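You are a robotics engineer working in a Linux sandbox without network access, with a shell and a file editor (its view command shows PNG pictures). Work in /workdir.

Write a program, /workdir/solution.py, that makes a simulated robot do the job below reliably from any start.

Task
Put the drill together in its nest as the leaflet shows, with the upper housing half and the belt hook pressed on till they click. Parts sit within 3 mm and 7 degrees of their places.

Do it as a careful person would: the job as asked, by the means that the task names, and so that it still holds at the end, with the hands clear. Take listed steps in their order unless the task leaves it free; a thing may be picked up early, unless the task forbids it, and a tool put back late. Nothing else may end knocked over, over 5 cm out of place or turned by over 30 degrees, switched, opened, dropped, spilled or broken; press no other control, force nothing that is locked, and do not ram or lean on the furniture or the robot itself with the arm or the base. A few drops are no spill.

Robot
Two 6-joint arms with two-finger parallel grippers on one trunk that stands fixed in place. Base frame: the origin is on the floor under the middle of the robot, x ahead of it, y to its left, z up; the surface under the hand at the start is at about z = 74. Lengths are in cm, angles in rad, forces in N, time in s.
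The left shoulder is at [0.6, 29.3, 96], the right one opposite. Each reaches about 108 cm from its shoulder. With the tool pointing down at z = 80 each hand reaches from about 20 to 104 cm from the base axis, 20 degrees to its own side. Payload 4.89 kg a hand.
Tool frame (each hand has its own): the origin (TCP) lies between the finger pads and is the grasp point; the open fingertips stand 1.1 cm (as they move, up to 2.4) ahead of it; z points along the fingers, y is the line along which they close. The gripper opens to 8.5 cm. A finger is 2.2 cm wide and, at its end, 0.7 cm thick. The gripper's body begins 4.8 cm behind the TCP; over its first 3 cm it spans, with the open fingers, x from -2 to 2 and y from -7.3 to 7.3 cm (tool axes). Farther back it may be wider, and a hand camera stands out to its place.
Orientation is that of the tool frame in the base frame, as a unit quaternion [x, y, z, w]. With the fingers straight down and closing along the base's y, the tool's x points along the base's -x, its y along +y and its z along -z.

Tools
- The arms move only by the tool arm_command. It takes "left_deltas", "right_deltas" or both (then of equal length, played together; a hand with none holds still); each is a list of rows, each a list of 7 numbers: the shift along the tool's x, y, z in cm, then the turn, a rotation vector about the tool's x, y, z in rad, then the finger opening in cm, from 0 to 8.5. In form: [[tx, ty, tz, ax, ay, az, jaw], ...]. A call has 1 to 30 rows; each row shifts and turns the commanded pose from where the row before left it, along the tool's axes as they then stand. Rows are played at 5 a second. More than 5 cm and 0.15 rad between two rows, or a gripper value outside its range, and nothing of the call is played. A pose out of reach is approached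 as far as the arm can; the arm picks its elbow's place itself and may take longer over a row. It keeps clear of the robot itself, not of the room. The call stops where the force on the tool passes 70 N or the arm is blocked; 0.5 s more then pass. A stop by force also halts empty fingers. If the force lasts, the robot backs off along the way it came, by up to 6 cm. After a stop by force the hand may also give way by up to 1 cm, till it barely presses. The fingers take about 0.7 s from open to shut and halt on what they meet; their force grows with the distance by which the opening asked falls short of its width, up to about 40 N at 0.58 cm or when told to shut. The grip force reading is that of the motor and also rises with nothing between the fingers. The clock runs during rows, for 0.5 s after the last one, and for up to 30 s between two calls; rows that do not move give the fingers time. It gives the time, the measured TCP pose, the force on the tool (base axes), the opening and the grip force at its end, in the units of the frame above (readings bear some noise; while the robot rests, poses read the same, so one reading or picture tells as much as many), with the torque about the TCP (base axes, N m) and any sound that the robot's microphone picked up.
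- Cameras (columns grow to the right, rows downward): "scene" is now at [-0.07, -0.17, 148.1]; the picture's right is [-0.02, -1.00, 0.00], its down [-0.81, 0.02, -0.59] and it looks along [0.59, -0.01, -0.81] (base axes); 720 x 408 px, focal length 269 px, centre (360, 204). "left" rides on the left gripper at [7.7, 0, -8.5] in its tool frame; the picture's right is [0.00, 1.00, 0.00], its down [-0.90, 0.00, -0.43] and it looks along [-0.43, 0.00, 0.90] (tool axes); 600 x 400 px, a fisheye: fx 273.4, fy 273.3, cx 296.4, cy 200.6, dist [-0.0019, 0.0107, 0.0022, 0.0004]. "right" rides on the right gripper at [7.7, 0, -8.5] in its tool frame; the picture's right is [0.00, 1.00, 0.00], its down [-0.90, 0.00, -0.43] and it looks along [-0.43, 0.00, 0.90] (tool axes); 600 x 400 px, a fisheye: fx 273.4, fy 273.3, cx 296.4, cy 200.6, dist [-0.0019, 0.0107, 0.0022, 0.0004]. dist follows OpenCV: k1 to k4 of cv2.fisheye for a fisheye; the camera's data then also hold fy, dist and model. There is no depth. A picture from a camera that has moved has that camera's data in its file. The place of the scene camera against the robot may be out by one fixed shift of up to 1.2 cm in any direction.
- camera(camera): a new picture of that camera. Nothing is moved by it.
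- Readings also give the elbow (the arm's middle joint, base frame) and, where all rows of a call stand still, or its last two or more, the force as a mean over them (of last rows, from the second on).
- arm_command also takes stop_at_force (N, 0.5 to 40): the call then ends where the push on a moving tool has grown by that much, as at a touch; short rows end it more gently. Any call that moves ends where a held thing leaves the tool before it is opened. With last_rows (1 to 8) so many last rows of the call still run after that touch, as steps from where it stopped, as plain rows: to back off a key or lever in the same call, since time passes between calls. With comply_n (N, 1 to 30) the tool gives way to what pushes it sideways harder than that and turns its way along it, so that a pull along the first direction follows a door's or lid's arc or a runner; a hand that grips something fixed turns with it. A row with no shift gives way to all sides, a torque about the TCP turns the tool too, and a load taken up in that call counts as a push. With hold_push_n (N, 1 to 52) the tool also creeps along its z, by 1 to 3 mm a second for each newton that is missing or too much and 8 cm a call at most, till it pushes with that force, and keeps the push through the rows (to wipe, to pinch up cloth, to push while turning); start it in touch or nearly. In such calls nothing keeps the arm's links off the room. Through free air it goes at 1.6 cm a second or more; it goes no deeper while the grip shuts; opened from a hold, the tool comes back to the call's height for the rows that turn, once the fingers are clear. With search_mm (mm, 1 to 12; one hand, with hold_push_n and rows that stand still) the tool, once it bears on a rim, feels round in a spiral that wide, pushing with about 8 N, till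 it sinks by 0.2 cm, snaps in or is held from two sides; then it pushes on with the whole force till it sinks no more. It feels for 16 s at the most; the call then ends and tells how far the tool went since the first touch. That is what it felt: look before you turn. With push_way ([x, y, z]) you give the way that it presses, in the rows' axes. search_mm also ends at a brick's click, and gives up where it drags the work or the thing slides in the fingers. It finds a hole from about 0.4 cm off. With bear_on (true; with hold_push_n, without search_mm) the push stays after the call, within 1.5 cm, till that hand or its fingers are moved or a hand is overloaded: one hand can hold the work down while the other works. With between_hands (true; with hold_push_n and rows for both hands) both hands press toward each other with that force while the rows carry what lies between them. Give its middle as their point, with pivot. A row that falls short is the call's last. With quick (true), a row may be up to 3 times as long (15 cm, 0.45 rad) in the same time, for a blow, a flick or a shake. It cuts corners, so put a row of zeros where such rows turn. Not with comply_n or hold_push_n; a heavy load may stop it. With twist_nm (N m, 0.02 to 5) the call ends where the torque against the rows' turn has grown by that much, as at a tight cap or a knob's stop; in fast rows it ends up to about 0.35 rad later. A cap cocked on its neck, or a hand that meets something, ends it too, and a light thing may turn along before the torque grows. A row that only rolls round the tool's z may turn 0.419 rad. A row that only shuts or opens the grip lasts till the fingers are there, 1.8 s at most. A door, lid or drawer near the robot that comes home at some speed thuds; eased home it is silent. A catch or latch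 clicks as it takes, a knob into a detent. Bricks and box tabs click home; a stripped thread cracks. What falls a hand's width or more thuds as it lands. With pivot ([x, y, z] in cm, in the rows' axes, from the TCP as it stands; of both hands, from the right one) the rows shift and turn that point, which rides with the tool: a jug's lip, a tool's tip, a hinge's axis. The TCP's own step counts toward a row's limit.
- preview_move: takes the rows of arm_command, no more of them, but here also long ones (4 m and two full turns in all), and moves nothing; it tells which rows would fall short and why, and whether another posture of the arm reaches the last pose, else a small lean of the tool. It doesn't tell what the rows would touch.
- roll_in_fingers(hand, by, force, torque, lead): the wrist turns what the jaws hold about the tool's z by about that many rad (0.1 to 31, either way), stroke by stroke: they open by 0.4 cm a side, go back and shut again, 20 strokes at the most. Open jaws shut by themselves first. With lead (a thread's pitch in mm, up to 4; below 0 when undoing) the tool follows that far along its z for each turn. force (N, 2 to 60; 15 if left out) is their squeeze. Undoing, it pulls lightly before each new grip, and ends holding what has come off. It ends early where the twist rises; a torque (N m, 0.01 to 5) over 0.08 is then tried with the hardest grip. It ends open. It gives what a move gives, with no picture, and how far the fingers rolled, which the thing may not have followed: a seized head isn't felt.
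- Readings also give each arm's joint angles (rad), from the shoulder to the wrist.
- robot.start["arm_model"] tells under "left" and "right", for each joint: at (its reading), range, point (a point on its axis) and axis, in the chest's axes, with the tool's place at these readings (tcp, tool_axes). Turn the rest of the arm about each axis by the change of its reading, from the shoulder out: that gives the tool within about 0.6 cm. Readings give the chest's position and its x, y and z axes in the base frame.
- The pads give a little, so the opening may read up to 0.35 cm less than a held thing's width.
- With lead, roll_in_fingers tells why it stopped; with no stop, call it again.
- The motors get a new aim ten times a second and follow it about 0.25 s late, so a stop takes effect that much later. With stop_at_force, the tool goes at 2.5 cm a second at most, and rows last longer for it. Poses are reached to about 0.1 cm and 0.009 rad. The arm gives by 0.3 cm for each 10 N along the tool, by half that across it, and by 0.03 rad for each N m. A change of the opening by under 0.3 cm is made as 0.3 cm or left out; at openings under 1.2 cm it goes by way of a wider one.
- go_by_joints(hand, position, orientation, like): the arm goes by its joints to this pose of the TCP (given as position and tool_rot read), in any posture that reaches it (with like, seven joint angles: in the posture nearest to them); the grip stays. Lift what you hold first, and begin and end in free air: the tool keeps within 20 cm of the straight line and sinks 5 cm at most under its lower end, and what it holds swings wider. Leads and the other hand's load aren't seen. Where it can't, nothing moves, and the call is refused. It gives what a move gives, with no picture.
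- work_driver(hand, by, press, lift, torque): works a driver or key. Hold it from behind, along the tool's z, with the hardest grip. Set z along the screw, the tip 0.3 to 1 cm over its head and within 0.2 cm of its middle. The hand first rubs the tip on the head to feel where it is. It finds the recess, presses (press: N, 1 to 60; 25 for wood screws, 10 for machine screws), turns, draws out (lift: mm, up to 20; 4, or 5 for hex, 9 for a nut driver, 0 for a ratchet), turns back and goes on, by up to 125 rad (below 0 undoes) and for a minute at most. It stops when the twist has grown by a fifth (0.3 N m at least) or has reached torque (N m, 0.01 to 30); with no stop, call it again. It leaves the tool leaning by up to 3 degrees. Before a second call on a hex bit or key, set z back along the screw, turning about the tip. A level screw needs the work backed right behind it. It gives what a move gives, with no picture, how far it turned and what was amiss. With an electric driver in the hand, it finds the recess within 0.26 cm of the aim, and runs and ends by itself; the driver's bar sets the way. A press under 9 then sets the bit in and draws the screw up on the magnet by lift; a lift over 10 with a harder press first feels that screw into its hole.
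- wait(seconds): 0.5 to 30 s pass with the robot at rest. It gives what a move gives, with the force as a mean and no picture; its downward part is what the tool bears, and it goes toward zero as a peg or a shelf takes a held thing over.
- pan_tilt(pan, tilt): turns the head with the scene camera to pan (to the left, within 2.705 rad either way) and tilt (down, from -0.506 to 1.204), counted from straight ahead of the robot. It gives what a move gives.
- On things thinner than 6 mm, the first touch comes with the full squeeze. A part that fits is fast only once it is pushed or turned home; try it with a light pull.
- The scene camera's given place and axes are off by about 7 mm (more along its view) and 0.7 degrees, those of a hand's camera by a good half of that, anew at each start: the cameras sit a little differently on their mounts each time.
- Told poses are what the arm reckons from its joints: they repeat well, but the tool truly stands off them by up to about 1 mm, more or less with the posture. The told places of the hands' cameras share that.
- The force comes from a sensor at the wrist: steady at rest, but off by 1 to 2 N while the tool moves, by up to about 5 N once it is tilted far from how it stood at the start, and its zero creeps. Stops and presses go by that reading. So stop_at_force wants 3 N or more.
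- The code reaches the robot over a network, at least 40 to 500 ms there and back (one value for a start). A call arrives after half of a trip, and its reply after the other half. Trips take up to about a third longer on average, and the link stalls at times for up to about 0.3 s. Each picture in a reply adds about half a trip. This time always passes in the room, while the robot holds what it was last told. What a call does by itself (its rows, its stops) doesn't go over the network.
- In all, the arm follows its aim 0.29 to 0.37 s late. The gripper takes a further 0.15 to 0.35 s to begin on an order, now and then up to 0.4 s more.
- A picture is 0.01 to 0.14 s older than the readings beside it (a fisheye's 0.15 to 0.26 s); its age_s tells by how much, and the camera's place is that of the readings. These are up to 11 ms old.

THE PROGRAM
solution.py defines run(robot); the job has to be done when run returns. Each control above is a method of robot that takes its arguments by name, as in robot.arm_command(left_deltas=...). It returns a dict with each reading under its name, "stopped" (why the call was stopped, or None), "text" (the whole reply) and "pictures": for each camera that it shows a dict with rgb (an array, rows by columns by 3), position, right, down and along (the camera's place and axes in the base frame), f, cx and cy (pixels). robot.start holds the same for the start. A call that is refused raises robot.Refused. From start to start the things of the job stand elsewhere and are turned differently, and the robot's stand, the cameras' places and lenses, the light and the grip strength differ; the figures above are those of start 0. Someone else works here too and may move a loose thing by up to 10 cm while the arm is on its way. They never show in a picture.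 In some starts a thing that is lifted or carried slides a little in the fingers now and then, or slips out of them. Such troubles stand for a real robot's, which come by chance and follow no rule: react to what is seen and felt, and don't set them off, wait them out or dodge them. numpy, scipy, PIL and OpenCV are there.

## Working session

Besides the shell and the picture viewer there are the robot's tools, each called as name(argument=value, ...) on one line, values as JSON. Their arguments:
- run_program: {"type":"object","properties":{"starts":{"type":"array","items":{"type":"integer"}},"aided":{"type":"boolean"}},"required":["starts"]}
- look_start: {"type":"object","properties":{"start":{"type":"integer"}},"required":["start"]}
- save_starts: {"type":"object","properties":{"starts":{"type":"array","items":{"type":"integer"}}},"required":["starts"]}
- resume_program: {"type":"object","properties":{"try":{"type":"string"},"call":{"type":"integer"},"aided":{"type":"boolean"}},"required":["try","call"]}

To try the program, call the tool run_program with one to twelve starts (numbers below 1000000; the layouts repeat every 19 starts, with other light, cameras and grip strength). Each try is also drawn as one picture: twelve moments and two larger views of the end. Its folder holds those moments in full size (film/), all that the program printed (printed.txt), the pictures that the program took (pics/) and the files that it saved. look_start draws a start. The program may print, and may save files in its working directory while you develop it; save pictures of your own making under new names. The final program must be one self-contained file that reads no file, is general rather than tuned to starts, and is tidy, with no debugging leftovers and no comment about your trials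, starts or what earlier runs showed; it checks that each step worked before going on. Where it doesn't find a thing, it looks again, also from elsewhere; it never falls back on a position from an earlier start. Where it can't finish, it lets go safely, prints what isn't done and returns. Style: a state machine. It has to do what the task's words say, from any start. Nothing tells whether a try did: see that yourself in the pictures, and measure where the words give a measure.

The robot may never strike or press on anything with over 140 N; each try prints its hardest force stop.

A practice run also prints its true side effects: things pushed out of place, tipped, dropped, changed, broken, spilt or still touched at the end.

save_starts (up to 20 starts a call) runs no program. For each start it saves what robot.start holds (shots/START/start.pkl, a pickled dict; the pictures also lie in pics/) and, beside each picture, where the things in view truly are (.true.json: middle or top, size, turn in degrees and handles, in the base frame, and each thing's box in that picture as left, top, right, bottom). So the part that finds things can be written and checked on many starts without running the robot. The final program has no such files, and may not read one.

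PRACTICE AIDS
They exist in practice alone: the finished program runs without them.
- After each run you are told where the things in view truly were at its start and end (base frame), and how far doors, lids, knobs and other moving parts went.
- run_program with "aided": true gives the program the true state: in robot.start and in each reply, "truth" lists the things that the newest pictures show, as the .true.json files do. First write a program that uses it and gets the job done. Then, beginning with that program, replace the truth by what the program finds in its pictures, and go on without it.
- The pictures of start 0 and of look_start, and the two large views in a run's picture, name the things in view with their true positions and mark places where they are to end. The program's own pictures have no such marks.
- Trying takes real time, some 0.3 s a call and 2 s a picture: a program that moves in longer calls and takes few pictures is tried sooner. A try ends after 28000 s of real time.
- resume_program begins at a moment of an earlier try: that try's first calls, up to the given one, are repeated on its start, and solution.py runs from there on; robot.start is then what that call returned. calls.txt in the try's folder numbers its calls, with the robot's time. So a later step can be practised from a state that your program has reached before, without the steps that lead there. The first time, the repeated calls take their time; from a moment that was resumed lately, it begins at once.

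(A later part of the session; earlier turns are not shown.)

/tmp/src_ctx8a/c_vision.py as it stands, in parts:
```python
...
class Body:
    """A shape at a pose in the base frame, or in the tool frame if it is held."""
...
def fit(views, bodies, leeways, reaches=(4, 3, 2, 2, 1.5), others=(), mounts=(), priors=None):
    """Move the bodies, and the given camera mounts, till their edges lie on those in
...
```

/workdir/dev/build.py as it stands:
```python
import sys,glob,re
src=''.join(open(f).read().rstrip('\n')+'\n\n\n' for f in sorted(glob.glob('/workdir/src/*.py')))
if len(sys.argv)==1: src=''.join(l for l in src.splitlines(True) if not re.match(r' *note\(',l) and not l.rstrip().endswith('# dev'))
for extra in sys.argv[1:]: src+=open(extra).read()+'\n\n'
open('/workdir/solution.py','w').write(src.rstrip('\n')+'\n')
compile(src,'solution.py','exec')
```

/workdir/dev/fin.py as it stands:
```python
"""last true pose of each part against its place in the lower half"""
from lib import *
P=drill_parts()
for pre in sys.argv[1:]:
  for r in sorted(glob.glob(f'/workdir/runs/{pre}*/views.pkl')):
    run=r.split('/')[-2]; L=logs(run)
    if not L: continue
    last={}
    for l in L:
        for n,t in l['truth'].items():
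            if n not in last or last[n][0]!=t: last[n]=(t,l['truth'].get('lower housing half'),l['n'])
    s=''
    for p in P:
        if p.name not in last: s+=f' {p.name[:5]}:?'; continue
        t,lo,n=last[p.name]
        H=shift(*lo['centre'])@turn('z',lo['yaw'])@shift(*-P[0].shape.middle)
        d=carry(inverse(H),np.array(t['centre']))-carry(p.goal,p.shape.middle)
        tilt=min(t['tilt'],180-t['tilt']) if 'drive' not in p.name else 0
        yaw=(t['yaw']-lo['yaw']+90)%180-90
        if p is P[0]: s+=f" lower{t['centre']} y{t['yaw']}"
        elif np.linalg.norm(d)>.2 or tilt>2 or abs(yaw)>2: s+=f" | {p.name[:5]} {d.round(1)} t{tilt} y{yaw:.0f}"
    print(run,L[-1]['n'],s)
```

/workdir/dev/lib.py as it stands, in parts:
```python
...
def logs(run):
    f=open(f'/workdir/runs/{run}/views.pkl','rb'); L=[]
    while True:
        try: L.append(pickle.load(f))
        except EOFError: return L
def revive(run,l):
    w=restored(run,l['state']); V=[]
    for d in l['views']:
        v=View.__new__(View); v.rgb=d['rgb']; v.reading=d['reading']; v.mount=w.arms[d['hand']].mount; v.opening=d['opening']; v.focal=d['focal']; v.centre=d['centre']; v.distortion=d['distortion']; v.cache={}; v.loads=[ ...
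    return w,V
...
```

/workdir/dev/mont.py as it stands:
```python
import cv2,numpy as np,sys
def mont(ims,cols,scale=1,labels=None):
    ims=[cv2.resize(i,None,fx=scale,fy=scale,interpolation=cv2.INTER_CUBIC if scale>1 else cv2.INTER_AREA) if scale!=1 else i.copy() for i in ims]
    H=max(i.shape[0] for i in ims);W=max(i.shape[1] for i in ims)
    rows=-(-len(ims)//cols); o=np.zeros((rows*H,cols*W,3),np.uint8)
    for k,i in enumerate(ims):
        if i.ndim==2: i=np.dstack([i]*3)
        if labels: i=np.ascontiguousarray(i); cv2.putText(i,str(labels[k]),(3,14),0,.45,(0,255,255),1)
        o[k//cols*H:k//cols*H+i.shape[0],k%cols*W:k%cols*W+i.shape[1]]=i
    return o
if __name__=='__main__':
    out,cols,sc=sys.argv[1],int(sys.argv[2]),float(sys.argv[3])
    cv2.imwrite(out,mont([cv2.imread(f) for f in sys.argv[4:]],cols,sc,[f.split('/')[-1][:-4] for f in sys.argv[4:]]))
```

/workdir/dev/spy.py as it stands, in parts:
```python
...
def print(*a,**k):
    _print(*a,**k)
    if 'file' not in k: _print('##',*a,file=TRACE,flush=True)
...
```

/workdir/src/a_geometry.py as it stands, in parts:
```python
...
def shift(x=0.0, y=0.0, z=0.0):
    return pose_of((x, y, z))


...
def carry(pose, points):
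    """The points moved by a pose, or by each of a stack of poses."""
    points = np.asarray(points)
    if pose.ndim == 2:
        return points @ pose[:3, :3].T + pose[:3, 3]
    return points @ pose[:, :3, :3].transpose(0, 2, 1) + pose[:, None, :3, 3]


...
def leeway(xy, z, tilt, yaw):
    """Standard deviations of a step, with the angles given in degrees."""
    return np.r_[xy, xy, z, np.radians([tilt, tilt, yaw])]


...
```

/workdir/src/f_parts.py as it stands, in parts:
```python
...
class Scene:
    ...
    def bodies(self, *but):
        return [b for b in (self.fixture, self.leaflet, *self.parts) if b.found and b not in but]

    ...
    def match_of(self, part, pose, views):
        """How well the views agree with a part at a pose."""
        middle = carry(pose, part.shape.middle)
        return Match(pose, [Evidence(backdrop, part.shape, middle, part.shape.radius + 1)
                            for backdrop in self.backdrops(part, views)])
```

```bash
cd /workdir; sed -n 95,278p src/d_search.py; cat dev/sum.sh; cat dev/spy.py | head -120
```

```text
        if colour == "white" and self.trays.any():
            # An overexposed tray falls short of white in its blue alone.
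            blue = cv2.GaussianBlur(np.float32(self.view.rgb[..., 2]), (0, 0), 0.8)
            beyond = blue[window] - min(np.percentile(blue[self.trays], 96) + 2, 249)
            odds = np.where(self.trays[window], np.maximum(odds, 0.8 * beyond), odds)
        return np.float32(np.tanh(odds / 2.5) * self.plain[window])

    def small_hints(self, colour, pixels):
        """The hints without those of broad patches, such as glare."""
        hints = self.hints(colour)
        return (hints - 1.3 * broad(hints, pixels)).clip(-1)

    def edges(self, window=np.s_[:, :]):
        """The edges as two fields, the cosine and sine of twice their direction."""
        weights = self.plain[window] * (1 - 0.6 * self.seams[window])
        return [field[window] * weights for field in self.view.edge_fields()]


class Evidence:
    """The signs of a shape around a place in one view."""

    def __init__(self, backdrop, shape, place, reach):
        self.view, self.shape = backdrop.view, shape
        distance = np.linalg.norm(place - self.view.eye)
        self.scale = self.view.focal[0] / distance
        half = 1.3 * self.scale * reach + 4
        size = np.array(self.view.rgb.shape[1::-1])
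        middle = self.view.pixels(place)
        self.low = np.int32(middle - half).clip(0, size - 8)
        high = np.int32(middle + half).clip(self.low + 8, size)
        window = np.s_[self.low[1]:high[1], self.low[0]:high[0]]
        self.maps = backdrop.edges(window) + [
            backdrop.small_hints(c, 2 * self.scale)[window] if c == "white" else backdrop.hints(c, window)
            for c in shape.colours]
        self.ranges = np.pad((backdrop.ranges * backdrop.plain)[window][1:-1, 1:-1], 1)
        self.blur, self.soft_maps = None, None

    def blurred(self, blur):
        """The maps, blurred by a length in space; edges keep their height."""
        if blur != self.blur:
            sigma = max(blur * self.scale, 0.6)
            maps = np.array([cv2.GaussianBlur(m, (0, 0), sigma) for m in self.maps])
            maps[:2] *= np.hypot(sigma, 0.9) / 0.9
            maps[:2] /= np.maximum(np.hypot(*maps[:2]), 1)
            self.blur, self.soft_maps = blur, maps.reshape(len(maps), -1)
        return self.soft_maps

    def measure(self, poses, marks, blur):
        """For each pose: the colour signs and the area in sight, the edge signs and
        the length of edge in sight, and the whole area."""
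        local = np.float32(inverse(self.view.camera) @ poses)
        maps, looked_up = self.blurred(blur), []
        for rows in marks:
            points = carry(local, rows[..., :3])
            pixels = self.view.image_of(points)
            cells = np.int32(pixels + 0.5 - self.low).clip(0, np.array(self.ranges.shape[::-1]) - 1)
            cells = cells[..., 1] * self.ranges.shape[1] + cells[..., 0]
            distances = np.sqrt(np.einsum("...k,...k", points, points))
            looked_up.append((pixels, cells, distances < self.ranges.ravel()[cells] + 0.3 + 2 * blur))
        (_, skin, skin_shown), (starts, edge, edge_shown), (ends, _, _) = looked_up
        areas, lengths = marks[0][..., 3] * skin_shown, marks[1][..., 3] * edge_shown
        du, dv = np.moveaxis(ends - starts, -1, 0)
        along = (maps[0][edge] * (dv * dv - du * du) - maps[1][edge] * 2 * du * dv) / (du * du + dv * dv + 1e-9)
        colour = maps[2 + np.int32(marks[0][..., 4]), skin]
        sums = colour * areas, areas, along * lengths, lengths, marks[0][..., 3]
        return np.array([s.sum(-1) for s in sums])

    def roughly(self, poses, blur):
        sights = np.einsum("nji,nj->ni", poses[:, :3, :3], self.view.eye - poses[:, :3, 3]) - self.shape.middle
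        keys, which = np.unique(np.int8(np.round(4 * unit(sights))), axis=0, return_inverse=True)
        marks = zip(*(self.shape.marks_towards(tuple(key)) for key in keys))
        return self.measure(poses, [np.array(rows)[which.ravel()] for rows in marks], blur)

    def exactly(self, pose):
        marks = self.shape.marks(carry(inverse(pose), self.view.eye))
        return self.measure(pose[None], [rows[None] for rows in marks], 0.0)[:, 0]


class Match:
    """How well a pose of a shape agrees with the evidence."""

    def __init__(self, pose, evidence):
        self.pose = pose
        weights = unit([e.scale for e in evidence]) ** 2
        sums = weights @ np.array([e.exactly(pose) for e in evidence])
        self.merit = merit(evidence[0].shape, sums)
        colour, area, edges, length, whole = sums
        self.share = area / (whole + 0.01)
        self.edges = edges / (length + 1)
        self.quality = 0.5 * colour / (area + 0.3) + self.edges


def merit(shape, sums):
    colour, _, edges, length, _ = sums
    return colour + (0.3 + 0.04 * shape.radius) * (edges - 0.15 * length)


def beyond_doubt(matches):
    """Whether the first of some matches is a clear one, with no rival elsewhere."""
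    if not matches:
        return False
    best = matches[0]
    rivals = [match for match in matches if apart(match.pose, best.pose)[0] > 3 and match.merit > 0.7 * best.merit]
    return best.quality > 0.4 and best.merit > 2.8 and best.share > 0.5 and not rivals


def nudged_all(poses, steps):
    moved = poses.copy()
    moved[:, :3, 3] += steps[:, :3]
    moved[:, :3, :3] = spin(steps[:, 3:]) @ poses[:, :3, :3]
    return moved


def best_distinct(shape, poses, merits, count, distance):
    """The best poses that differ from each other."""
    half = (shape.high - shape.low) / 2
    corners = carry(poses, shape.middle + half * np.array([[1, 1, 1], [1, -1, -1], [-1, 1, -1]]))
    left, chosen = np.argsort(-merits), []
    while len(left) and len(chosen) < count:
        chosen.append(left[0])
        left = left[np.linalg.norm(corners[left] - corners[left[0]], axis=2).max(1) > distance]
    return poses[chosen]


def coarseness(shape):
    return 0.17 + 0.03 * np.linalg.norm(shape.high - shape.low)


def locate(shape, guesses, backdrops, others, freedom):
    """The best match of a shape near the guessed poses. freedom tells how far its
    height and lean may be from the guesses."""
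    middles = carry(guesses, shape.middle[None])[:, 0]
    place = middles.mean(0)
    radius = np.linalg.norm(shape.high - shape.low) / 2
    reach = radius + np.linalg.norm(middles - place, axis=1).max() + 0.5
    evidence = [Evidence(b, shape, place, reach) for b in backdrops]
    weights = unit([e.scale for e in evidence]) ** 2

    def merits(poses, blur):
        return np.concatenate([
            sum(w * merit(shape, e.roughly(poses[i:i + 1500], blur)) for w, e in zip(weights, evidence))
            for i in range(0, len(poses), 1500)])

    random = np.random.default_rng(0)
    blur, poses = coarseness(shape), guesses
    for count in (16, 8, 4):
        poses = best_distinct(shape, poses, merits(poses, blur), count, 2.5 * blur)
        spread = np.minimum(freedom, 1.2 * blur * np.repeat([1, 1.2 / radius], 3))
        for _ in range(3):
            steps = random.normal(size=(len(poses), 36, 6)) * spread
            tried = merits(nudged_all(np.repeat(poses, 36, 0), steps.reshape(-1, 6)), blur)
            best = np.argsort(-tried.reshape(-1, 36), axis=1)[:, :5, None]
            poses = nudged_all(poses, np.take_along_axis(steps, best, 1).mean(1))
            poses[:, 2, 3] += (TABLE - 0.1 - carry(poses, shape.corners)[..., 2].min(1)).clip(0)
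        blur /= 2
    matches = []
    for pose in best_distinct(shape, poses, merits(poses, blur), 3, 4 * blur):
        body = Body(shape, pose)
        first = np.clip(3 * blur * max(e.scale for e in evidence), 3, 12)
        fit([b.view for b in backdrops], [body], [np.minimum(freedom, leeway(4 * blur, 4 * blur, 6, 6))],
            np.geomspace(first, 1.5, 6), others)
        matches.append(Match(body.pose, evidence))
    return max(matches, key=lambda match: match.merit)


def likely_places(shape, backdrops, plane, count):
    """Where on a plane over the bench the colours and edges of a shape gather."""
    size = np.sort(shape.high - shape.low)[1:].prod() ** 0.5
    cell = 0.25 + size / 30
    grid = carry(plane, np.stack(np.meshgrid(*(np.arange(*span, cell) for span in BENCH), [0]), -1)[:, :, 0])
    total, weight = np.zeros(grid.shape[:2]), 1e-6
    for backdrop in backdrops:
        view = backdrop.view
        signs = np.max([backdrop.hints(c) for c in shape.colours], axis=0).clip(0)
        signs += backdrop.busy
        pixels, distances = view.pixels(grid), np.linalg.norm(grid - view.eye, axis=2)
        shown = view.sample(backdrop.ranges * backdrop.plain, pixels, cv2.INTER_NEAREST) > distances - 0.5
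        total += view.sample(cv2.GaussianBlur(signs, (0, 0), 1), pixels) * shown / distances ** 3
        weight += shown / distances ** 3
    signs = total / weight - broad(total / weight, 1.6 * size / cell)
    near, far = (cv2.GaussianBlur(signs, (0, 0), share * size / cell) for share in (0.3, 0.8))
    signs = np.float32(near - far)
    peaks = np.argwhere(signs == grown(signs, int(0.5 * size / cell) + 1))
    return [grid[i, j] for i, j in peaks[np.argsort(-signs[tuple(peaks.T)])[:count]]]
#!/bin/bash
cd /workdir; dev/tr.sh $1 150 | grep -v "survey\|pressed\|in hand drive\|pushed gear.* t\(0\|1\|180\|179\)$\|put together\|touch belt"; cd dev; OMP_NUM_THREADS=1 python fin.py $1; date
import pickle, os, re, time, sys
CPU=[0]; PROF={}
np.set_printoptions(precision=2,suppress=True,linewidth=170)
class Spy:
    def __init__(s,r,n=0): s.r=r; s.start=r.start; s.Refused=r.Refused; s.T={}; s.n=n; s.last=r.start; s.keys=set(r.start)
    def __getattr__(s,k):
        def f(**a):
            s.n+=1; dt=time.process_time()-CPU[0]; fr=sys._getframe(1); names=[]
            while fr: names.append(fr.f_code.co_name); fr=fr.f_back
            key=names[names.index('run')-1] if 'run' in names[1:] else '?'; PROF[key]=PROF.get(key,0)+np.array([dt,0,1,k=='camera']); t0=time.time()
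            rep=getattr(s.r,k)(**a); CPU[0]=time.process_time(); PROF[key][1]+=time.time()-t0
            if k!='camera': s.last=rep
            for t in rep.get('truth') or []: s.T[t['name']]=t
            new={q:rep[q] for q in rep if q not in s.keys and q not in('truth','stopped','text','taken') and 'joints allow' not in q and not q.startswith('stopped in') and not q.startswith(('left_','right_'))}
            if new: out('   NEW',s.n,str(new)[:300])
            if rep.get('stopped') and 'as much as was asked' not in rep['stopped']: out('   STOP',s.n,rep['stopped'][:200])
            return rep
        return f
TRACE=open('trace.txt','w'); LOG=[]; J=[None]
def out(*a): print(*a,file=TRACE,flush=True)
_print=print
def print(*a,**k):
    _print(*a,**k)
    if 'file' not in k: _print('##',*a,file=TRACE,flush=True)
def state(w):
    p=w.plan; P=w.scene.parts
    return dict(m=[(a.mount.pose,a.mount.bias,a.offset,a.jaw,a.load and a.load.pose) for a in w.arms],b=[(b.pose,b.found,b.seated,b.last_seen) for b in [w.scene.fixture,w.scene.leaflet]+P],
      plan=p and (w.arms.index(p.arm),P.index(p.part),p.grip.pose,p.grip.width,p.opening,p.target,p.final,p.grip.pinch,p.aim),part=w.part and P.index(w.part),final=w.final,n=w.robot.n,r={k:v for k,v in w.arms[0].readings.items() if k.startswith(('left_','right_'))})
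def restore(w,d):
    P=w.scene.parts
    if d['plan']:
        a,p,g,wd,o,t,f,pi,ai=d['plan']; w.plan=Plan(w.arms[a],P[p],Grip(g,wd,pi,0,f),o,t,f); w.plan.aim=ai
    for a,(p,b,o,j,l) in zip(w.arms,d['m']):
        a.mount.pose,a.mount.bias,a.offset,a.jaw=p,b,o,j
        if l is not None: a.load=Body(w.plan.part.shape,l,True)
    for b,(p,f,s,l) in zip([w.scene.fixture,w.scene.leaflet]+P,d['b']): b.pose,b.found,b.seated,b.last_seen=p,f,s,l
    for b in P[8:]: b.clicked=b.seated
    w.part=None if d['part'] is None else P[d['part']]; w.final=d['final']
def note(tag,part,pose,save=False,views=None,text=False,**k):
    w=J[0]; s=f"{w.robot.n:3} {tag} {(part.name or '').replace('housing ','').split()[-2:][0][:7]}"
    for a,b in k.items(): s+=f' {a}='+(f'{b:.2f}' if isinstance(b,(float,np.floating)) or getattr(b,'ndim',1)==0 else str(b))
    t=w.robot.T.get(part.name)
    if t and pose is not None and tag not in('entry','touch','search','grasp'): s+=f" | e-t{carry(pose,part.shape.middle)-t['centre']} t{t['tilt']}"
    if text: s+=' | '+' '.join(l for l in w.robot.last['text'].split('\n') if not re.match(r'(left_|right_|time|chest|head|truth)',l))[:400]
    out(s)
    if save: pickle.dump(state(w),open(f'state_{w.robot.n}.pkl','wb'))
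    if views:
        LOG[:]=[]; LOG.append(dict(tag=tag,n=w.robot.n,name=part.name,pose=pose,state=state(w),truth=dict(w.robot.T),views=[dict(rgb=v.rgb,reading=v.reading,hand=[a.mount for a in w.arms].index(v.mount),opening=v.opening,focal=v.focal,centre=v.centre,distortion=v.distortion) for v in views]))
        pickle.dump(LOG[-1],open('views.pkl','ab'))
def start(robot,resume=None):
    d=resume and pickle.load(open(resume,'rb'))
    if d:
        st=dict(robot.start); st['pictures']={h:robot.camera(camera=h)['pictures'][h] for h in('left','right')}
    spy=Spy(robot,d['n']+2 if d else 0)
    if d: spy.start=st
    w=J[0]=Job(spy)
    if d: restore(w,d)
    return w
_report=Job.report
def report(w):
    _report(w); import resource; out('PROF','RSS',resource.getrusage(0).ru_maxrss//1024,' '.join(f'{k}={v.round().astype(int).tolist()}' for k,v in PROF.items()))
Job.report=report
def run(robot): start(robot).run()
```

```bash
cd /workdir; ls runs | tr '\n' ' '; echo; ls -t dev/*.py | head -12; cat dev/lib.py; grep -n "def controller_shape" -A14 src/b_models.py; du -sh runs; df -h /workdir | tail -1
```

```text
002_start1 003_start0 004_start0 005_start2 006_start0 007_start12 007_start6 007_start8 008_start0 009_start0 010_start0 010_start4 011_start1 011_start10 011_start2 011_start3 011_start5 011_start6 011_start7 011_start8 011_start9 012_start11 012_start12 012_start13 012_start14 012_start15 012_start16 012_start17 012_start18 013_start0 014_start0 015_start0 016_start0 017_start0 018_start0 019_start19 020_start30 021_start30 022_start30 023_start21 023_start36 024_start55 025_start20 025_start31 026_start23 026_start32 026_start34 027_start24 027_start25 027_start26 027_start28 028_start24 029_start27 029_start29 029_start39 029_start40 029_start41 030_start22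 030_start33 030_start35 030_start37 030_start38 030_start42 030_start58 030_start74 031_start52 031_start54 031_start56 031_start57 031_start93 032_start43 032_start44 032_start45 032_start46 032_start71 033_start14 033_start33 033_start52 033_start71 033_start90 034_start109 034_start44 034_start49 034_start50 034_start71 035_start60 035_start61 035_start62 035_start65 035_start72 036_start200 036_start201 036_start202 036_start203 036_start204 037_start203 038_start203 039_start205 039_start206 039_start207 039_start208 039_start209 040_start207 041_start208 042_start208 043_start207 043_start210 043_start211 043_start212 043_start213 044_start211 044_start213 044_start214 044_start215 044_start216 045_start1000 045_start1001 045_start1002 045_start1003 045_start1004 046_start1002 047_start1005 047_start1006 047_start1007 047_start1008 047_start1009 048_start217 048_start218 048_start219 048_start220 048_start221 
dev/t76.py
dev/t75.py
dev/ver.py
dev/x4.py
dev/prod_v1.py
dev/t74.py
dev/t73.py
dev/t72.py
dev/t71.py
dev/t70.py
dev/x3.py
dev/x2.py
import sys,pickle,glob,json,os
sys.path.insert(0,'/workdir/dev')
for _f in sorted(glob.glob('/workdir/src/*.py')): exec(compile(open(_f).read(),_f,'exec'))
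def note(*a,**k): pass
from mont import mont
np.set_printoptions(precision=2,suppress=True,linewidth=160)
def load(f,ba=True):
    L=pickle.load(open(f'/workdir/runs/{f}/log.pkl','rb')); M={'left':Mount(),'right':Mount()}
    V=[]
    for l in L:
        v=View(l['pic'],M[l['hand']],l['w']); v.tag=l['tag']; v.truth={t['name']:t for t in l['truth'] or []}; v.l=l; V.append(v)
    if os.path.exists(f'/workdir/runs/{f}/cal.pkl'):
        C=pickle.load(open(f'/workdir/runs/{f}/cal.pkl','rb'))
        for h in M: M[h].pose=C[h][0]
        for v in V: v.F=C[v.l['hand']][1]
    elif os.path.exists(f'/workdir/runs/{f}/mount.pkl'): V[0].mount.pose=pickle.load(open(f'/workdir/runs/{f}/mount.pkl','rb'))
    elif ba and os.path.exists(f'/workdir/runs/{f}/ba.pkl'):
        x=pickle.load(open(f'/workdir/runs/{f}/ba.pkl','rb'))[0]
        if np.linalg.norm(x[:3])<1: V[0].mount.pose=pose_of(x[:3],spin(x[3:]))
    return V
def gam(i,g=.7): return (255*(i/255.)**g).astype(np.uint8)
def overlay(view,bodies,sc=3,crop=None,others=(),g=.7,size=None,mask=None,dots=True):
    im=gam(view.rgb,g)[...,::-1]
    if crop is not None:
        c,r=crop; c=np.asarray(c); px=view.pixels(c); rp=int(r*273/np.linalg.norm(c-view.eye))+1; x0,y0=int(px[0])-rp,int(px[1])-rp
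        if size: sc=size/(2*rp)
        im=cv2.warpAffine(im,np.array([[sc,0,-x0*sc+(sc-1)/2],[0,sc,-y0*sc+(sc-1)/2]]),(int(round(2*rp*sc)),)*2,flags=cv2.INTER_CUBIC)
    else: x0=y0=0; im=cv2.resize(im,None,fx=sc,fy=sc,interpolation=cv2.INTER_CUBIC)
    im=np.ascontiguousarray(im)
    for k,b in enumerate(bodies):
        s=edges_in_view(view,b,list(others)+list(bodies))
        for p in (view.pixels(carry(b.pose_in(view),b.shape.points[s]))-[x0,y0])*sc+(sc-1)/2:
            cv2.circle(im,(int(p[0]*16),int(p[1]*16)),12 if sc>2 else 6,[(255,0,255),(0,255,0),(255,255,0),(0,0,255)][k%4],-1,shift=4)
    return im
def fitparams(make,th,groups,reaches=(4,3,2,1.5,1.5),mounts=(),sig=.3,fixed=(),lens=False,verbose=True,mask=None):
    """make(th)->Shape ; groups: list of (views, body, leeway, others). Optimises shape parameters, poses, mounts."""
    th=dict(th); names=[k for k in th if k not in fixed]; th0=dict(th); nb=len(groups); pri=[g[1].pose.copy() for g in groups]
    spread=np.concatenate([g[2] for g in groups]+[leeway(.6,.6,.7,.7)]*len(mounts)+[np.full(len(names),sig)]+([np.array([3,3,3,.02])] if lens else []))
    K=1/np.maximum(spread,1e-5)**2; k0=6*(nb+len(mounts)); tot=np.zeros(4)
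    for reach in reaches:
        sh=make(th); dS=[(make({**th,n:th[n]+1e-3}).segments-sh.segments)/1e-3 for n in names]
        dP=np.array([d[sh.index,0]*(1-sh.share[:,None])+d[sh.index,1]*sh.share[:,None] for d in dS]).reshape(len(names),len(sh.index),3)
        R=[];Mi=[];W=[]
        for i,(views,b,_,others) in enumerate(groups):
            b.shape=sh
            for v in views:
                s=edges_in_view(v,b,others)
                if len(s)<4: continue
                pose=b.pose_in(v); pts,px,n,sl=edge_geometry(v,pose,sh,s); off,sure=edge_offsets(v,px,n,reach)
                row=np.zeros((len(s),len(spread))); fr=v.tool[:3,:3] if b.held else np.eye(3)
                row[:,6*i:6*i+6]=np.c_[sl@fr,np.cross(pts-pose[:3,3],sl)@fr]
                if v.mount in mounts:
                    k=6*(nb+list(mounts).index(v.mount)); fr=v.told[:3,:3]; row[:,k:k+6]=-np.c_[sl@fr,np.cross(pts-v.eye,sl)@fr]
                row[:,k0:k0+len(names)]=np.einsum('pnk,nk->np',dP[:,s],sl@pose[:3,:3])
                if lens:
                    d=px-v.centre; row[:,-4:]=np.c_[n,(d*n).sum(1)/273,(d*n).sum(1)*(d**2).sum(1)/273**2]
                R.append(row);Mi.append(off);W.append(sure*.5)
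        R=np.vstack(R);Mi=np.concatenate(Mi);W=np.concatenate(W)
        drift=np.concatenate([step_between(p,g[1].pose) for p,g in zip(pri,groups)]+[step_between(np.eye(4),m.pose) for m in mounts]+[np.array([th[n]-th0[n] for n in names])]+([tot] if lens else []))
        st=np.zeros(len(spread))
        for sc in (.7*reach,.4*reach,.3*reach):
            w=W/(1+((Mi-R@st)/sc)**2)**2; H=(R.T*w)@R+np.diag(K); st=np.linalg.solve(H,R.T@(w*Mi)-K*drift)
        for t,c in zip([g[1] for g in groups]+list(mounts),st[:k0].reshape(-1,6)): t.pose=nudged(t.pose,c)
        for n,d in zip(names,st[k0:]): th[n]+=d
        if lens:
            tot+=st[-4:]
            for v in {id(v):v for g in groups for v in g[0]}.values(): v.centre=v.centre+st[-4:-2]; v.focal=v.focal+st[-2]; v.distortion=v.distortion+[st[-1],0,0,0]
    sh=make(th)
    for g in groups: g[1].shape=sh
    if verbose:
        sd=np.sqrt(np.diag(np.linalg.inv(H)))[k0:]
        print('res',np.median(abs(Mi[W>.3])).round(2),'n',len(Mi),'lens',tot if lens else '')
        print(', '.join(f"{n}={th[n]:.2f}"+('?' if e>.03 else '') for n,e in zip(names,sd)))
        for g in groups: print(' pose',g[1].pose[:3,3],Rotation.from_matrix(g[1].pose[:3,:3]).as_euler('xyz',degrees=True))
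        for m in mounts: print(' mount',m.pose[:3,3],np.degrees(step_between(np.eye(4),m.pose)[3:]))
    return th
RUNS=[r.split('/')[-1] for r in sorted(glob.glob('/workdir/runs/01[012]_start*'),key=lambda r:int(r.split('start')[1]))]
def err(p,pose,t):
    c=carry(pose,p.shape.middle); d=c-t['centre']
    best=None
    for tw in p.twins:
        R=(pose@tw)[:3,:3]; tilt=np.degrees(np.arccos(np.clip(R[2,2],-1,1))); yaw=(heading(R[:,0])-t['yaw']+180)%360-180
        if 'drive' in p.name: tilt=t['tilt']
        if abs(R[2,0])>.9: yaw=0
        e=abs(tilt-t['tilt'])+abs(yaw)
        if best is None or e<best[0]: best=(e,tilt-t['tilt'],yaw)
    return d,best[1],best[2]
class FakeRobot:
    class Refused(Exception): pass
    def __init__(s): s.start=pickle.load(open('/workdir/shots/0/start.pkl','rb'))
def restored(run,n):
    d=pickle.load(open(f'/workdir/runs/{run}/state_{n}.pkl','rb')) if isinstance(n,int) else n
    w=Job(FakeRobot()); P=w.scene.parts
    if d['plan']:
        a,p,g,wd,o,t,f=d['plan'][:7]; w.plan=Plan(w.arms[a],P[p],Grip(g,wd,d['plan'][7] if len(d['plan'])>7 else carry(g,(0,0,finger_reach(wd)-.4)),0,f),o,t,f)
    for a,(p,b,o,j,l) in zip(w.arms,d['m']):
        a.mount.pose,a.mount.bias,a.offset,a.jaw=p,b,o,j
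        if l is not None: a.load=Body(w.plan.part.shape,l,True)
    for b,(p,f,s,l) in zip([w.scene.fixture,w.scene.leaflet]+P,d['b']): b.pose,b.found,b.seated,b.last_seen=p,f,s,l
    w.part=None if d['part'] is None else P[d['part']]; w.final=d['final']
    if 'r' in d: w.arms[0].readings.update(d['r'])
    return w
def put_arm(arm,pose,width=None):
    arm.offset=np.zeros(6); p=shift(*-arm.mount.bias)@pose
    arm.readings[arm.name+'_position']=p[:3,3]; arm.readings[arm.name+'_tool_rot']=Rotation.from_matrix(p[:3,:3]).as_quat()
    if width is not None: arm.readings[arm.name+'_grip_width']=width
def logs(run):
    f=open(f'/workdir/runs/{run}/views.pkl','rb'); L=[]
    while True:
        try: L.append(pickle.load(f))
        except EOFError: return L
def revive(run,l):
    w=restored(run,l['state']); V=[]
    for d in l['views']:
        v=View.__new__(View); v.rgb=d['rgb']; v.reading=d['reading']; v.mount=w.arms[d['hand']].mount; v.opening=d['opening']; v.focal=d['focal']; v.centre=d['centre']; v.distortion=d['distortion']; v.cache={}; v.loads=[]; V.append(v)
    return w,V
def pics(run,M=None):
    M=M or {'left':Mount(),'right':Mount()}; V=[]
    for f in sorted(glob.glob(f'/workdir/runs/{run}*/pics/*.json')):
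        h=f[:-5].split('_')[-1]
        if h not in M: continue
        d=json.load(open(f)); d['rgb']=cv2.imread(f[:-5]+'.png')[...,::-1].copy(); V.append(View(d,M[h],8.5))
    return V
def shots(run,w,lo,hi,opening=8.5):
    """views of the camera calls lo<n<=hi"""
    C=[int(l.split()[0]) for l in open(f'/workdir/runs/{run}/calls.txt') if 'camera' in l]
    F=[f for f in sorted(glob.glob(f'/workdir/runs/{run}/pics/*.json'),key=lambda f:int(f.split('/')[-1].split('_')[0])) if not f.split('/')[-1].startswith('000')]
    C=C[len(C)-len(F):]; V=[]
    for n,f in zip(C,F):
        if lo<n<=hi:
            d=json.load(open(f)); d['rgb']=cv2.imread(f[:-5]+'.png')[...,::-1].copy(); V.append(View(d,w.arms[int('right' in f)].mount,opening))
    return V
def sheet(ims,n=4):
    ims=list(ims)+[ims[0]*0]*(-len(ims)%n)
    cv2.imwrite('/workdir/v/a.png',np.vstack([np.hstack(ims[i:i+n]) for i in range(0,len(ims),n)]))
178:def controller_shape():
179-    fins = [box(about(1.0), about(0.09, 0.517 * i), (0.08, 0.88), "metal") for i in range(-3, 4)]
180-    return Shape([box(about(1.0), about(1.7), (-0.87, -0.06), "green"),
181-                  box(about(1.0), about(1.68), (-0.06, 0.08), "metal")] + fins, spacing=0.2)
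182-
183-
184-def terminal_shape():
185-    strips = [box(about(0.12, x), about(0.63), about(1.02), "gold") for x in (-1.2, -0.4, 0.4, 1.2)]
186-    return Shape([box(about(1.76), about(0.62), about(1.37), "blue")] + strips, spacing=0.2)
187-
188-
189-def lamp_shape():
190-    return Shape([box(about(0.53), about(0.675), about(0.92), "white"),
191-                  box(about(0.54), about(0.31), about(0.31), "yellow")], spacing=0.12)
192-
7.5G	runs
/dev/vda        252G  9.1G   73G  12% /
```

```bash
cd /workdir; cat dev/t76.py; cat > dev/t77.py <<'E'
from lib import *
import sys
runs=[r.split('/')[-1] for r in sorted(glob.glob('/workdir/runs/0[34]*')) if os.path.exists(r+'/views.pkl')]
runs=runs[int(sys.argv[1])::2]
for run in runs:
    try: L=[l for l in logs(run) if l['tag']=='measure' and l['name']=='motor controller']
    except Exception as e: print(run,'ERR',e); continue
    for l in L:
        try: w,V=revive(run,l)
        except Exception as e: print(run,'ERR',e); continue
        sc=w.scene; p=sc.parts[3]; t=l['truth'].get(p.name)
        if not t: continue
        ms=[]
        for s in (0,-1,1):
            b=Body(p.shape,l['pose']@shift(y=.517*s))
            if s: fit(V,[b],[leeway(.1,.02,.3,2)],(3,2,1.5),sc.bodies(p))
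            ms.append(sc.match_of(p,b.pose,V))
        e=[np.linalg.norm(carry(m.pose,p.shape.middle)-t['centre']) for m in ms]
        k=np.argmax([m.merit for m in ms])
        print(run,l['n'],'t',t['tilt'],'merit',np.array([m.merit for m in ms]),'err',np.array(e),'<<< SWITCH' if k else '','BAD' if e[k]>.3 else '',flush=True)
E
cd dev; export OMP_NUM_THREADS=1 OPENBLAS_NUM_THREADS=1; (python t77.py 0 > /tmp/a0.txt 2>&1 & python t77.py 1 > /tmp/a1.txt 2>&1; wait); cat /tmp/a0.txt /tmp/a1.txt | wc -l; cat /tmp/a0.txt /tmp/a1.txt | grep "SWITCH\|BAD\|ERR"; head -8 /tmp/a0.txt
```

```text
from lib import *
import re
for f in sorted(glob.glob('/workdir/runs/0[2-4]*/trace.txt')):
    for l in open(f):
        if ('measure motor' in l or 'seat motor' in l or 'in hand motor' in l) and 'e-t' in l:
            e=np.array(re.search(r'e-t\[([^\]]*)\]',l).group(1).split(),float)
            if np.linalg.norm(e)>.3: print(f.split('/')[-2],l.strip()[:130])
run='048_start220'
for l in logs(run):
    if l['tag']=='measure' and l['name']=='motor controller':
        w,V=revive(run,l); p=w.scene.parts[3]; print(l['n'],carry(l['pose'],p.shape.middle)-l['truth'][p.name]['centre'])
        ims=[]
        for d in (-.517,0,.517):
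            b=Body(p.shape,l['pose']@shift(y=d)); fit(V,[b],[leeway(.1,.05,.3,2)],(2,1.5,1.5),w.scene.bodies(p)); m=w.scene.match_of(p,b.pose,V)
            print('  ',d,b.middle-l['truth'][p.name]['centre'],round(m.merit,2),round(m.quality,2),round(m.edges,2))
        if l['n']==63: sheet([overlay(v,[Body(p.shape,l['pose'])],crop=(l['pose'][:3,3],4),size=500) for v in V],2)
93
031_start93 111 t 0 merit [7.2  8.33 7.4 ] err [0.06 0.47 0.56] <<< SWITCH BAD
048_start221 27 t 0 merit [7.13 6.56 7.2 ] err [0.08 0.64 0.41] <<< SWITCH BAD
034_start109 152 t 16 merit [4.98 4.05 3.72] err [0.54 0.81 0.66]  BAD
036_start202 27 t 0 merit [-4.04 -4.06 -3.99] err [4.68 4.61 4.8 ] <<< SWITCH BAD
048_start220 63 t 0 merit [7.12 5.3  9.29] err [0.52 1.03 0.05] <<< SWITCH 
030_start22 109 t 0 merit [13.67 10.55  9.4 ] err [0.07 0.46 0.58]  
030_start38 137 t 0 merit [13.51  9.37 10.58] err [0.12 0.4  0.63]  
030_start58 102 t 0 merit [6.09 5.09 3.8 ] err [0.16 0.49 0.57]  
031_start52 162 t 16 merit [11.93  8.83  9.05] err [0.16 0.54 0.54]  
031_start52 196 t 0 merit [11.98  9.51  7.81] err [0.16 0.44 0.62]  
031_start52 223 t 0 merit [10.88  8.52  7.25] err [0.11 0.46 0.6 ]  
031_start52 251 t 0 merit [10.89  6.93  8.43] err [0.12 0.58 0.48]  
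031_start52 279 t 0 merit [10.98  8.56  7.92] err [0.07 0.52 0.52]  
```

```bash
cd /workdir; python dev/build.py dev/spy.py; md5sum solution.py
```

```text
7eb2d4de8a61759dda38cd91ea9f0f8e  solution.py
```

run_program(starts=[231,222,223,224,225], aided=true)

```text
start 231: the program ran to its end; ended at 900 s after 399 calls; force stops 0; side effects: none; picture: runs/049_start231/film.png
truly, at the start (base frame, cm): lower housing half middle [74.4, 28.0, 76.3], turned -90.0 degrees; drive unit middle [71.3, -6.3, 77.3], turned 88.0 degrees; speed trigger middle [55.1, -0.4, 74.9], turned -175.0 degrees; motor controller middle [53.7, -14.5, 74.9], turned -100.0 degrees; terminal block middle [86.9, -8.6, 75.4], turned -138.0 degrees; lamp module middle [85.4, -18.5, 75.5], turned 64.0 degrees; gear selector middle [64.3, -12.0, 75.5], turned -174.0 degrees; reversing bar middle [66.5, -33.5, 77.4], turned -90.0 degrees; upper housing half middle [71.2, 52.8, 76.3], turned -75.0 degrees; belt hook middle [88.6, 13.3, 74.7], turned -20.0 degrees
truly, at the end (base frame, cm): lower housing half middle [75.0, 8.7, 77.1], turned -90.0 degrees; drive unit middle [81.8, 3.2, 78.8], turned -90.0 degrees; speed trigger middle [76.6, 8.3, 78.8], turned -90.0 degrees; terminal block middle [66.2, 9.3, 78.8], turned -90.0 degrees; reversing bar middle [79.0, 9.1, 78.8], turned -90.0 degrees; upper housing half middle [74.9, 8.7, 81.1], turned -90.0 degrees; belt hook middle [68.2, 8.8, 83.5], turned -90.0 degrees
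lower housing half: in place
drive unit: in place
speed trigger: in place
motor controller: in place
terminal block: in place
lamp module: in place
gear selector: in place
reversing bar: in place
upper housing half: in place
A catch has sprung open.
upper housing half: in place
belt hook: in place
The drill is put together.

start 222: the program ran to its end; ended at 1005 s after 438 calls; force stops 0; side effects: none; picture: runs/049_start222/film.png
truly, at the start (base frame, cm): lower housing half middle [64.4, 18.0, 76.3], turned -90.0 degrees; drive unit middle [64.5, -15.3, 77.3], turned -36.0 degrees; speed trigger middle [78.8, 2.2, 75.3], turned -84.0 degrees; motor controller middle [52.2, -12.1, 75.4], turned 99.0 degrees; terminal block middle [60.0, -45.6, 76.0], turned -82.0 degrees; lamp module middle [68.3, -2.8, 75.7], turned -124.0 degrees; gear selector middle [41.2, -37.0, 74.9], turned 177.0 degrees; reversing bar middle [56.5, -43.5, 77.4], turned -90.0 degrees; upper housing half middle [48.6, 37.9, 76.3], turned 138.0 degrees; belt hook middle [42.8, 11.3, 74.7], turned 143.0 degrees
truly, at the end (base frame, cm): lower housing half middle [65.0, -1.2, 77.1], turned -90.0 degrees; drive unit middle [71.8, -6.5, 78.7], turned -90.0 degrees; speed trigger middle [66.7, -1.6, 78.8], turned -91.0 degrees; terminal block middle [56.3, -0.5, 78.8], turned 90.0 degrees; reversing bar middle [69.0, -0.8, 78.8], turned -90.0 degrees; upper housing half middle [64.9, -1.2, 81.1], turned -90.0 degrees; belt hook middle [58.2, -1.1, 83.5], turned -90.0 degrees
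lower housing half: in place
drive unit: in place
speed trigger: in place
motor controller: in place
terminal block: in place
lamp module: in place
gear selector: in place
reversing bar: in place
upper housing half: in place
belt hook: in place
The drill is put together.

start 223: the program ran to its end; ended at 903 s after 401 calls; force stops 0; side effects: none; picture: runs/049_start223/film.png
truly, at the start (base frame, cm): lower housing half middle [63.1, 28.3, 75.9], turned -88.0 degrees; drive unit middle [62.1, -7.2, 77.2], turned 14.0 degrees; speed trigger middle [61.0, 7.5, 75.7], turned 155.0 degrees; motor controller middle [46.9, -2.2, 75.4], turned -117.0 degrees; terminal block middle [36.7, -15.2, 75.4], turned 60.0 degrees; lamp module middle [58.4, -31.6, 75.5], turned 60.0 degrees; gear selector middle [44.0, -23.2, 74.9], turned 32.0 degrees; reversing bar middle [51.5, -33.5, 77.4], turned -90.0 degrees; upper housing half middle [52.4, 48.4, 76.3], turned -91.0 degrees; belt hook middle [40.8, 30.5, 74.7], turned 96.0 degrees
truly, at the end (base frame, cm): lower housing half middle [60.0, 8.7, 77.1], turned -90.0 degrees; drive unit middle [66.8, 3.5, 78.7], turned -90.0 degrees; speed trigger middle [61.7, 8.4, 78.8], turned -90.0 degrees; terminal block middle [51.3, 9.4, 78.8], turned 90.0 degrees; reversing bar middle [63.9, 9.1, 78.8], turned -89.0 degrees; upper housing half middle [59.9, 8.7, 81.1], turned -90.0 degrees; belt hook middle [53.2, 8.8, 83.5], turned -90.0 degrees
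lower housing half: in place
drive unit: in place
TAKE: the fingers did not close on the speed trigger
speed trigger: in place
motor controller: in place
terminal block: in place
lamp module: in place
gear selector: in place
reversing bar: in place
upper housing half: in place
belt hook: in place
The drill is put together.

start 224: the program ran to its end; ended at 1099 s after 503 calls; force stops 0; side effects: none; picture: runs/049_start224/film.png
truly, at the start (base frame, cm): lower housing half middle [62.1, 17.4, 75.9], turned 90.0 degrees; drive unit middle [64.8, -15.6, 76.9], turned 32.0 degrees; speed trigger middle [50.5, -20.1, 75.5], turned 100.0 degrees; motor controller middle [45.7, -3.5, 75.0], turned -28.0 degrees; terminal block middle [49.9, -44.6, 74.6], turned 139.0 degrees; lamp module middle [65.4, -2.3, 75.7], turned 35.0 degrees; gear selector middle [67.5, -30.8, 75.5], turned 120.0 degrees; reversing bar middle [51.5, -38.5, 77.4], turned -90.0 degrees; upper housing half middle [69.3, 37.8, 76.3], turned -99.0 degrees; belt hook middle [47.9, 28.5, 74.7], turned 152.0 degrees; leaflet middle [89.0, 0.7, 87.3], turned -86.0 degrees
truly, at the end (base frame, cm): lower housing half middle [60.0, 3.8, 77.1], turned -90.0 degrees; drive unit middle [66.8, -1.5, 78.7], turned -90.0 degrees; speed trigger middle [61.7, 3.4, 78.8], turned -91.0 degrees; terminal block middle [51.3, 4.5, 78.8], turned -90.0 degrees; reversing bar middle [64.0, 4.2, 78.8], turned -90.0 degrees; upper housing half middle [59.9, 3.8, 81.1], turned -90.0 degrees; belt hook middle [53.2, 3.9, 83.5], turned -90.0 degrees
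lower housing half: in place
drive unit: in place
speed trigger: in place
motor controller: in place
terminal block: in place
lamp module: in place
PUT_IN: the left hand did not get to [70.  2. 85.]
gear selector: in place
reversing bar: in place
upper housing half: in place
belt hook: in place
The drill is put together.

start 225: the program ran to its end; ended at 839 s after 384 calls; force stops 0; side effects: none; picture: runs/049_start225/film.png
truly, at the start (base frame, cm): lower housing half middle [51.0, 29.2, 75.9], turned 23.0 degrees; drive unit middle [52.5, -4.0, 76.6], turned 156.0 degrees; speed trigger middle [71.6, -23.8, 75.3], turned 9.0 degrees; motor controller middle [53.8, -34.4, 74.9], turned 169.0 degrees; terminal block middle [74.1, -2.6, 76.2], turned 168.0 degrees; lamp module middle [69.6, 0.9, 75.7], turned 116.0 degrees; gear selector middle [59.1, -45.5, 74.9], turned -141.0 degrees; reversing bar middle [61.5, -38.5, 77.4], turned -90.0 degrees; upper housing half middle [76.7, 44.6, 76.3], turned 102.0 degrees; belt hook middle [55.5, 10.0, 74.7], turned 159.0 degrees; leaflet middle [97.2, -0.3, 87.3], turned -87.0 degrees
truly, at the end (base frame, cm): lower housing half middle [70.0, 3.7, 77.1], turned -90.0 degrees; drive unit middle [76.9, -1.6, 78.8], turned -90.0 degrees; speed trigger middle [71.7, 3.4, 78.8], turned -90.0 degrees; terminal block middle [61.3, 4.4, 78.8], turned 90.0 degrees; reversing bar middle [74.0, 4.1, 78.8], turned -90.0 degrees; upper housing half middle [69.9, 3.7, 81.1], turned -90.0 degrees; belt hook middle [63.2, 3.8, 83.5], turned -90.0 degrees
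lower housing half: in place
drive unit: in place
speed trigger: in place
motor controller: in place
terminal block: in place
lamp module: in place
gear selector: in place
reversing bar: in place
upper housing half: in place
belt hook: in place
The drill is put together.
```

```bash
cd /workdir; dev/sum.sh 049
```

```text
049_start222
152 in hand speed moved=[ 0.    0.   -0.21] turned=[-0. -0.  0.] quality=0.36 | e-t[-0.02 -0.    0.15] t90
157 touch speed left=0.21 stopped=True force=[-0.5  0.3  1.8]
370 seat lamp off=[ 0.01 -0.01 -0.01] angle=0.76 q=0.34 q2=0.34 | e-t[ 0.08 -0.04 -0.02] t0
396 touch upper left=0.23 stopped=True force=[-1.   0.6  0.7]
049_start223
 54 relook drive distance=0.05 angle=0.22 quality=0.55 share=1.00 | e-t[-0.1  -0.15 -0.04] t6
## TAKE: the fingers did not close on the speed trigger
146 measure speed quality=-0.47 edges=0.00 share=1.00 | e-t[1.73 8.97 1.72] t0
049_start224
212 in hand motor moved=[0.   0.   0.15] turned=[-0. -0.  0.] quality=0.72 | e-t[ 0.17  0.08 -0.05] t1
   STOP 352 stopped in row 18 (left hand): the held thing left the tool
## PUT_IN: the left hand did not get to [70.  2. 85.]
365 measure gear quality=0.40 edges=0.28 share=0.60 | e-t[-0.54 -0.99 -2.52] t164
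459 base lower moved=[ 0.17 -0.04  0.  ] | e-t[ 0.03  0.14 -0.07] t0
049_start225
 27 measure lamp quality=0.54 edges=0.43 share=1.00 | e-t[0.08 0.05 0.01] t0
277 pushed gear at=[0.   1.07 2.92] force=[0.7 0.5 0. ] | e-t[0.03 0.07 0.02] t3
342 touch upper left=0.22 stopped=True force=[-0.1 -0.3  0.3]
049_start231
 39 relook lower distance=0.23 angle=1.23 quality=-0.37 share=0.90 | e-t[ 3.2  -6.85  0.4 ] t3
312 base lower moved=[0.06 0.32 0.  ] | e-t[-0.11  0.39 -0.07] t0
315 touch upper left=0.54 stopped=True force=[-0.9 -1.3  0.6]
## A catch has sprung open.
049_start222 437  lower[65.0, -1.2, 77.1] y-90.0 | drive [ 0.1 -0.2 -0.1] t0 y0 | lamp  [-0.1 -0.2 -0.1] t0 y-1 | belt  [-0.1 -0.1 -0. ] t0 y0
049_start223 400  lower[60.0, 8.7, 77.1] y-90.0 | drive [ 0.  -0.2 -0.1] t0 y0 | belt  [-0.1 -0.1 -0. ] t0 y0
049_start224 502  lower[60.0, 3.8, 77.1] y-90.0 | drive [ 0.1 -0.2 -0.1] t0 y0 | gear  [ 0.1 -0.2 -0.1] t0 y0 | belt  [-0.1 -0.1 -0. ] t0 y0
049_start225 383  lower[70.0, 3.7, 77.1] y-90.0 | drive [ 0.2 -0.1 -0. ] t0 y0 | belt  [-0.1 -0.1 -0. ] t0 y0
049_start231 398  lower[75.0, 8.7, 77.1] y-90.0 | drive [ 0.3 -0.2 -0. ] t0 y0 | lamp  [-0.1 -0.2 -0.1] t0 y0 | belt  [-0.1 -0.1 -0. ] t0 y0
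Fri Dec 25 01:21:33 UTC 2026
```

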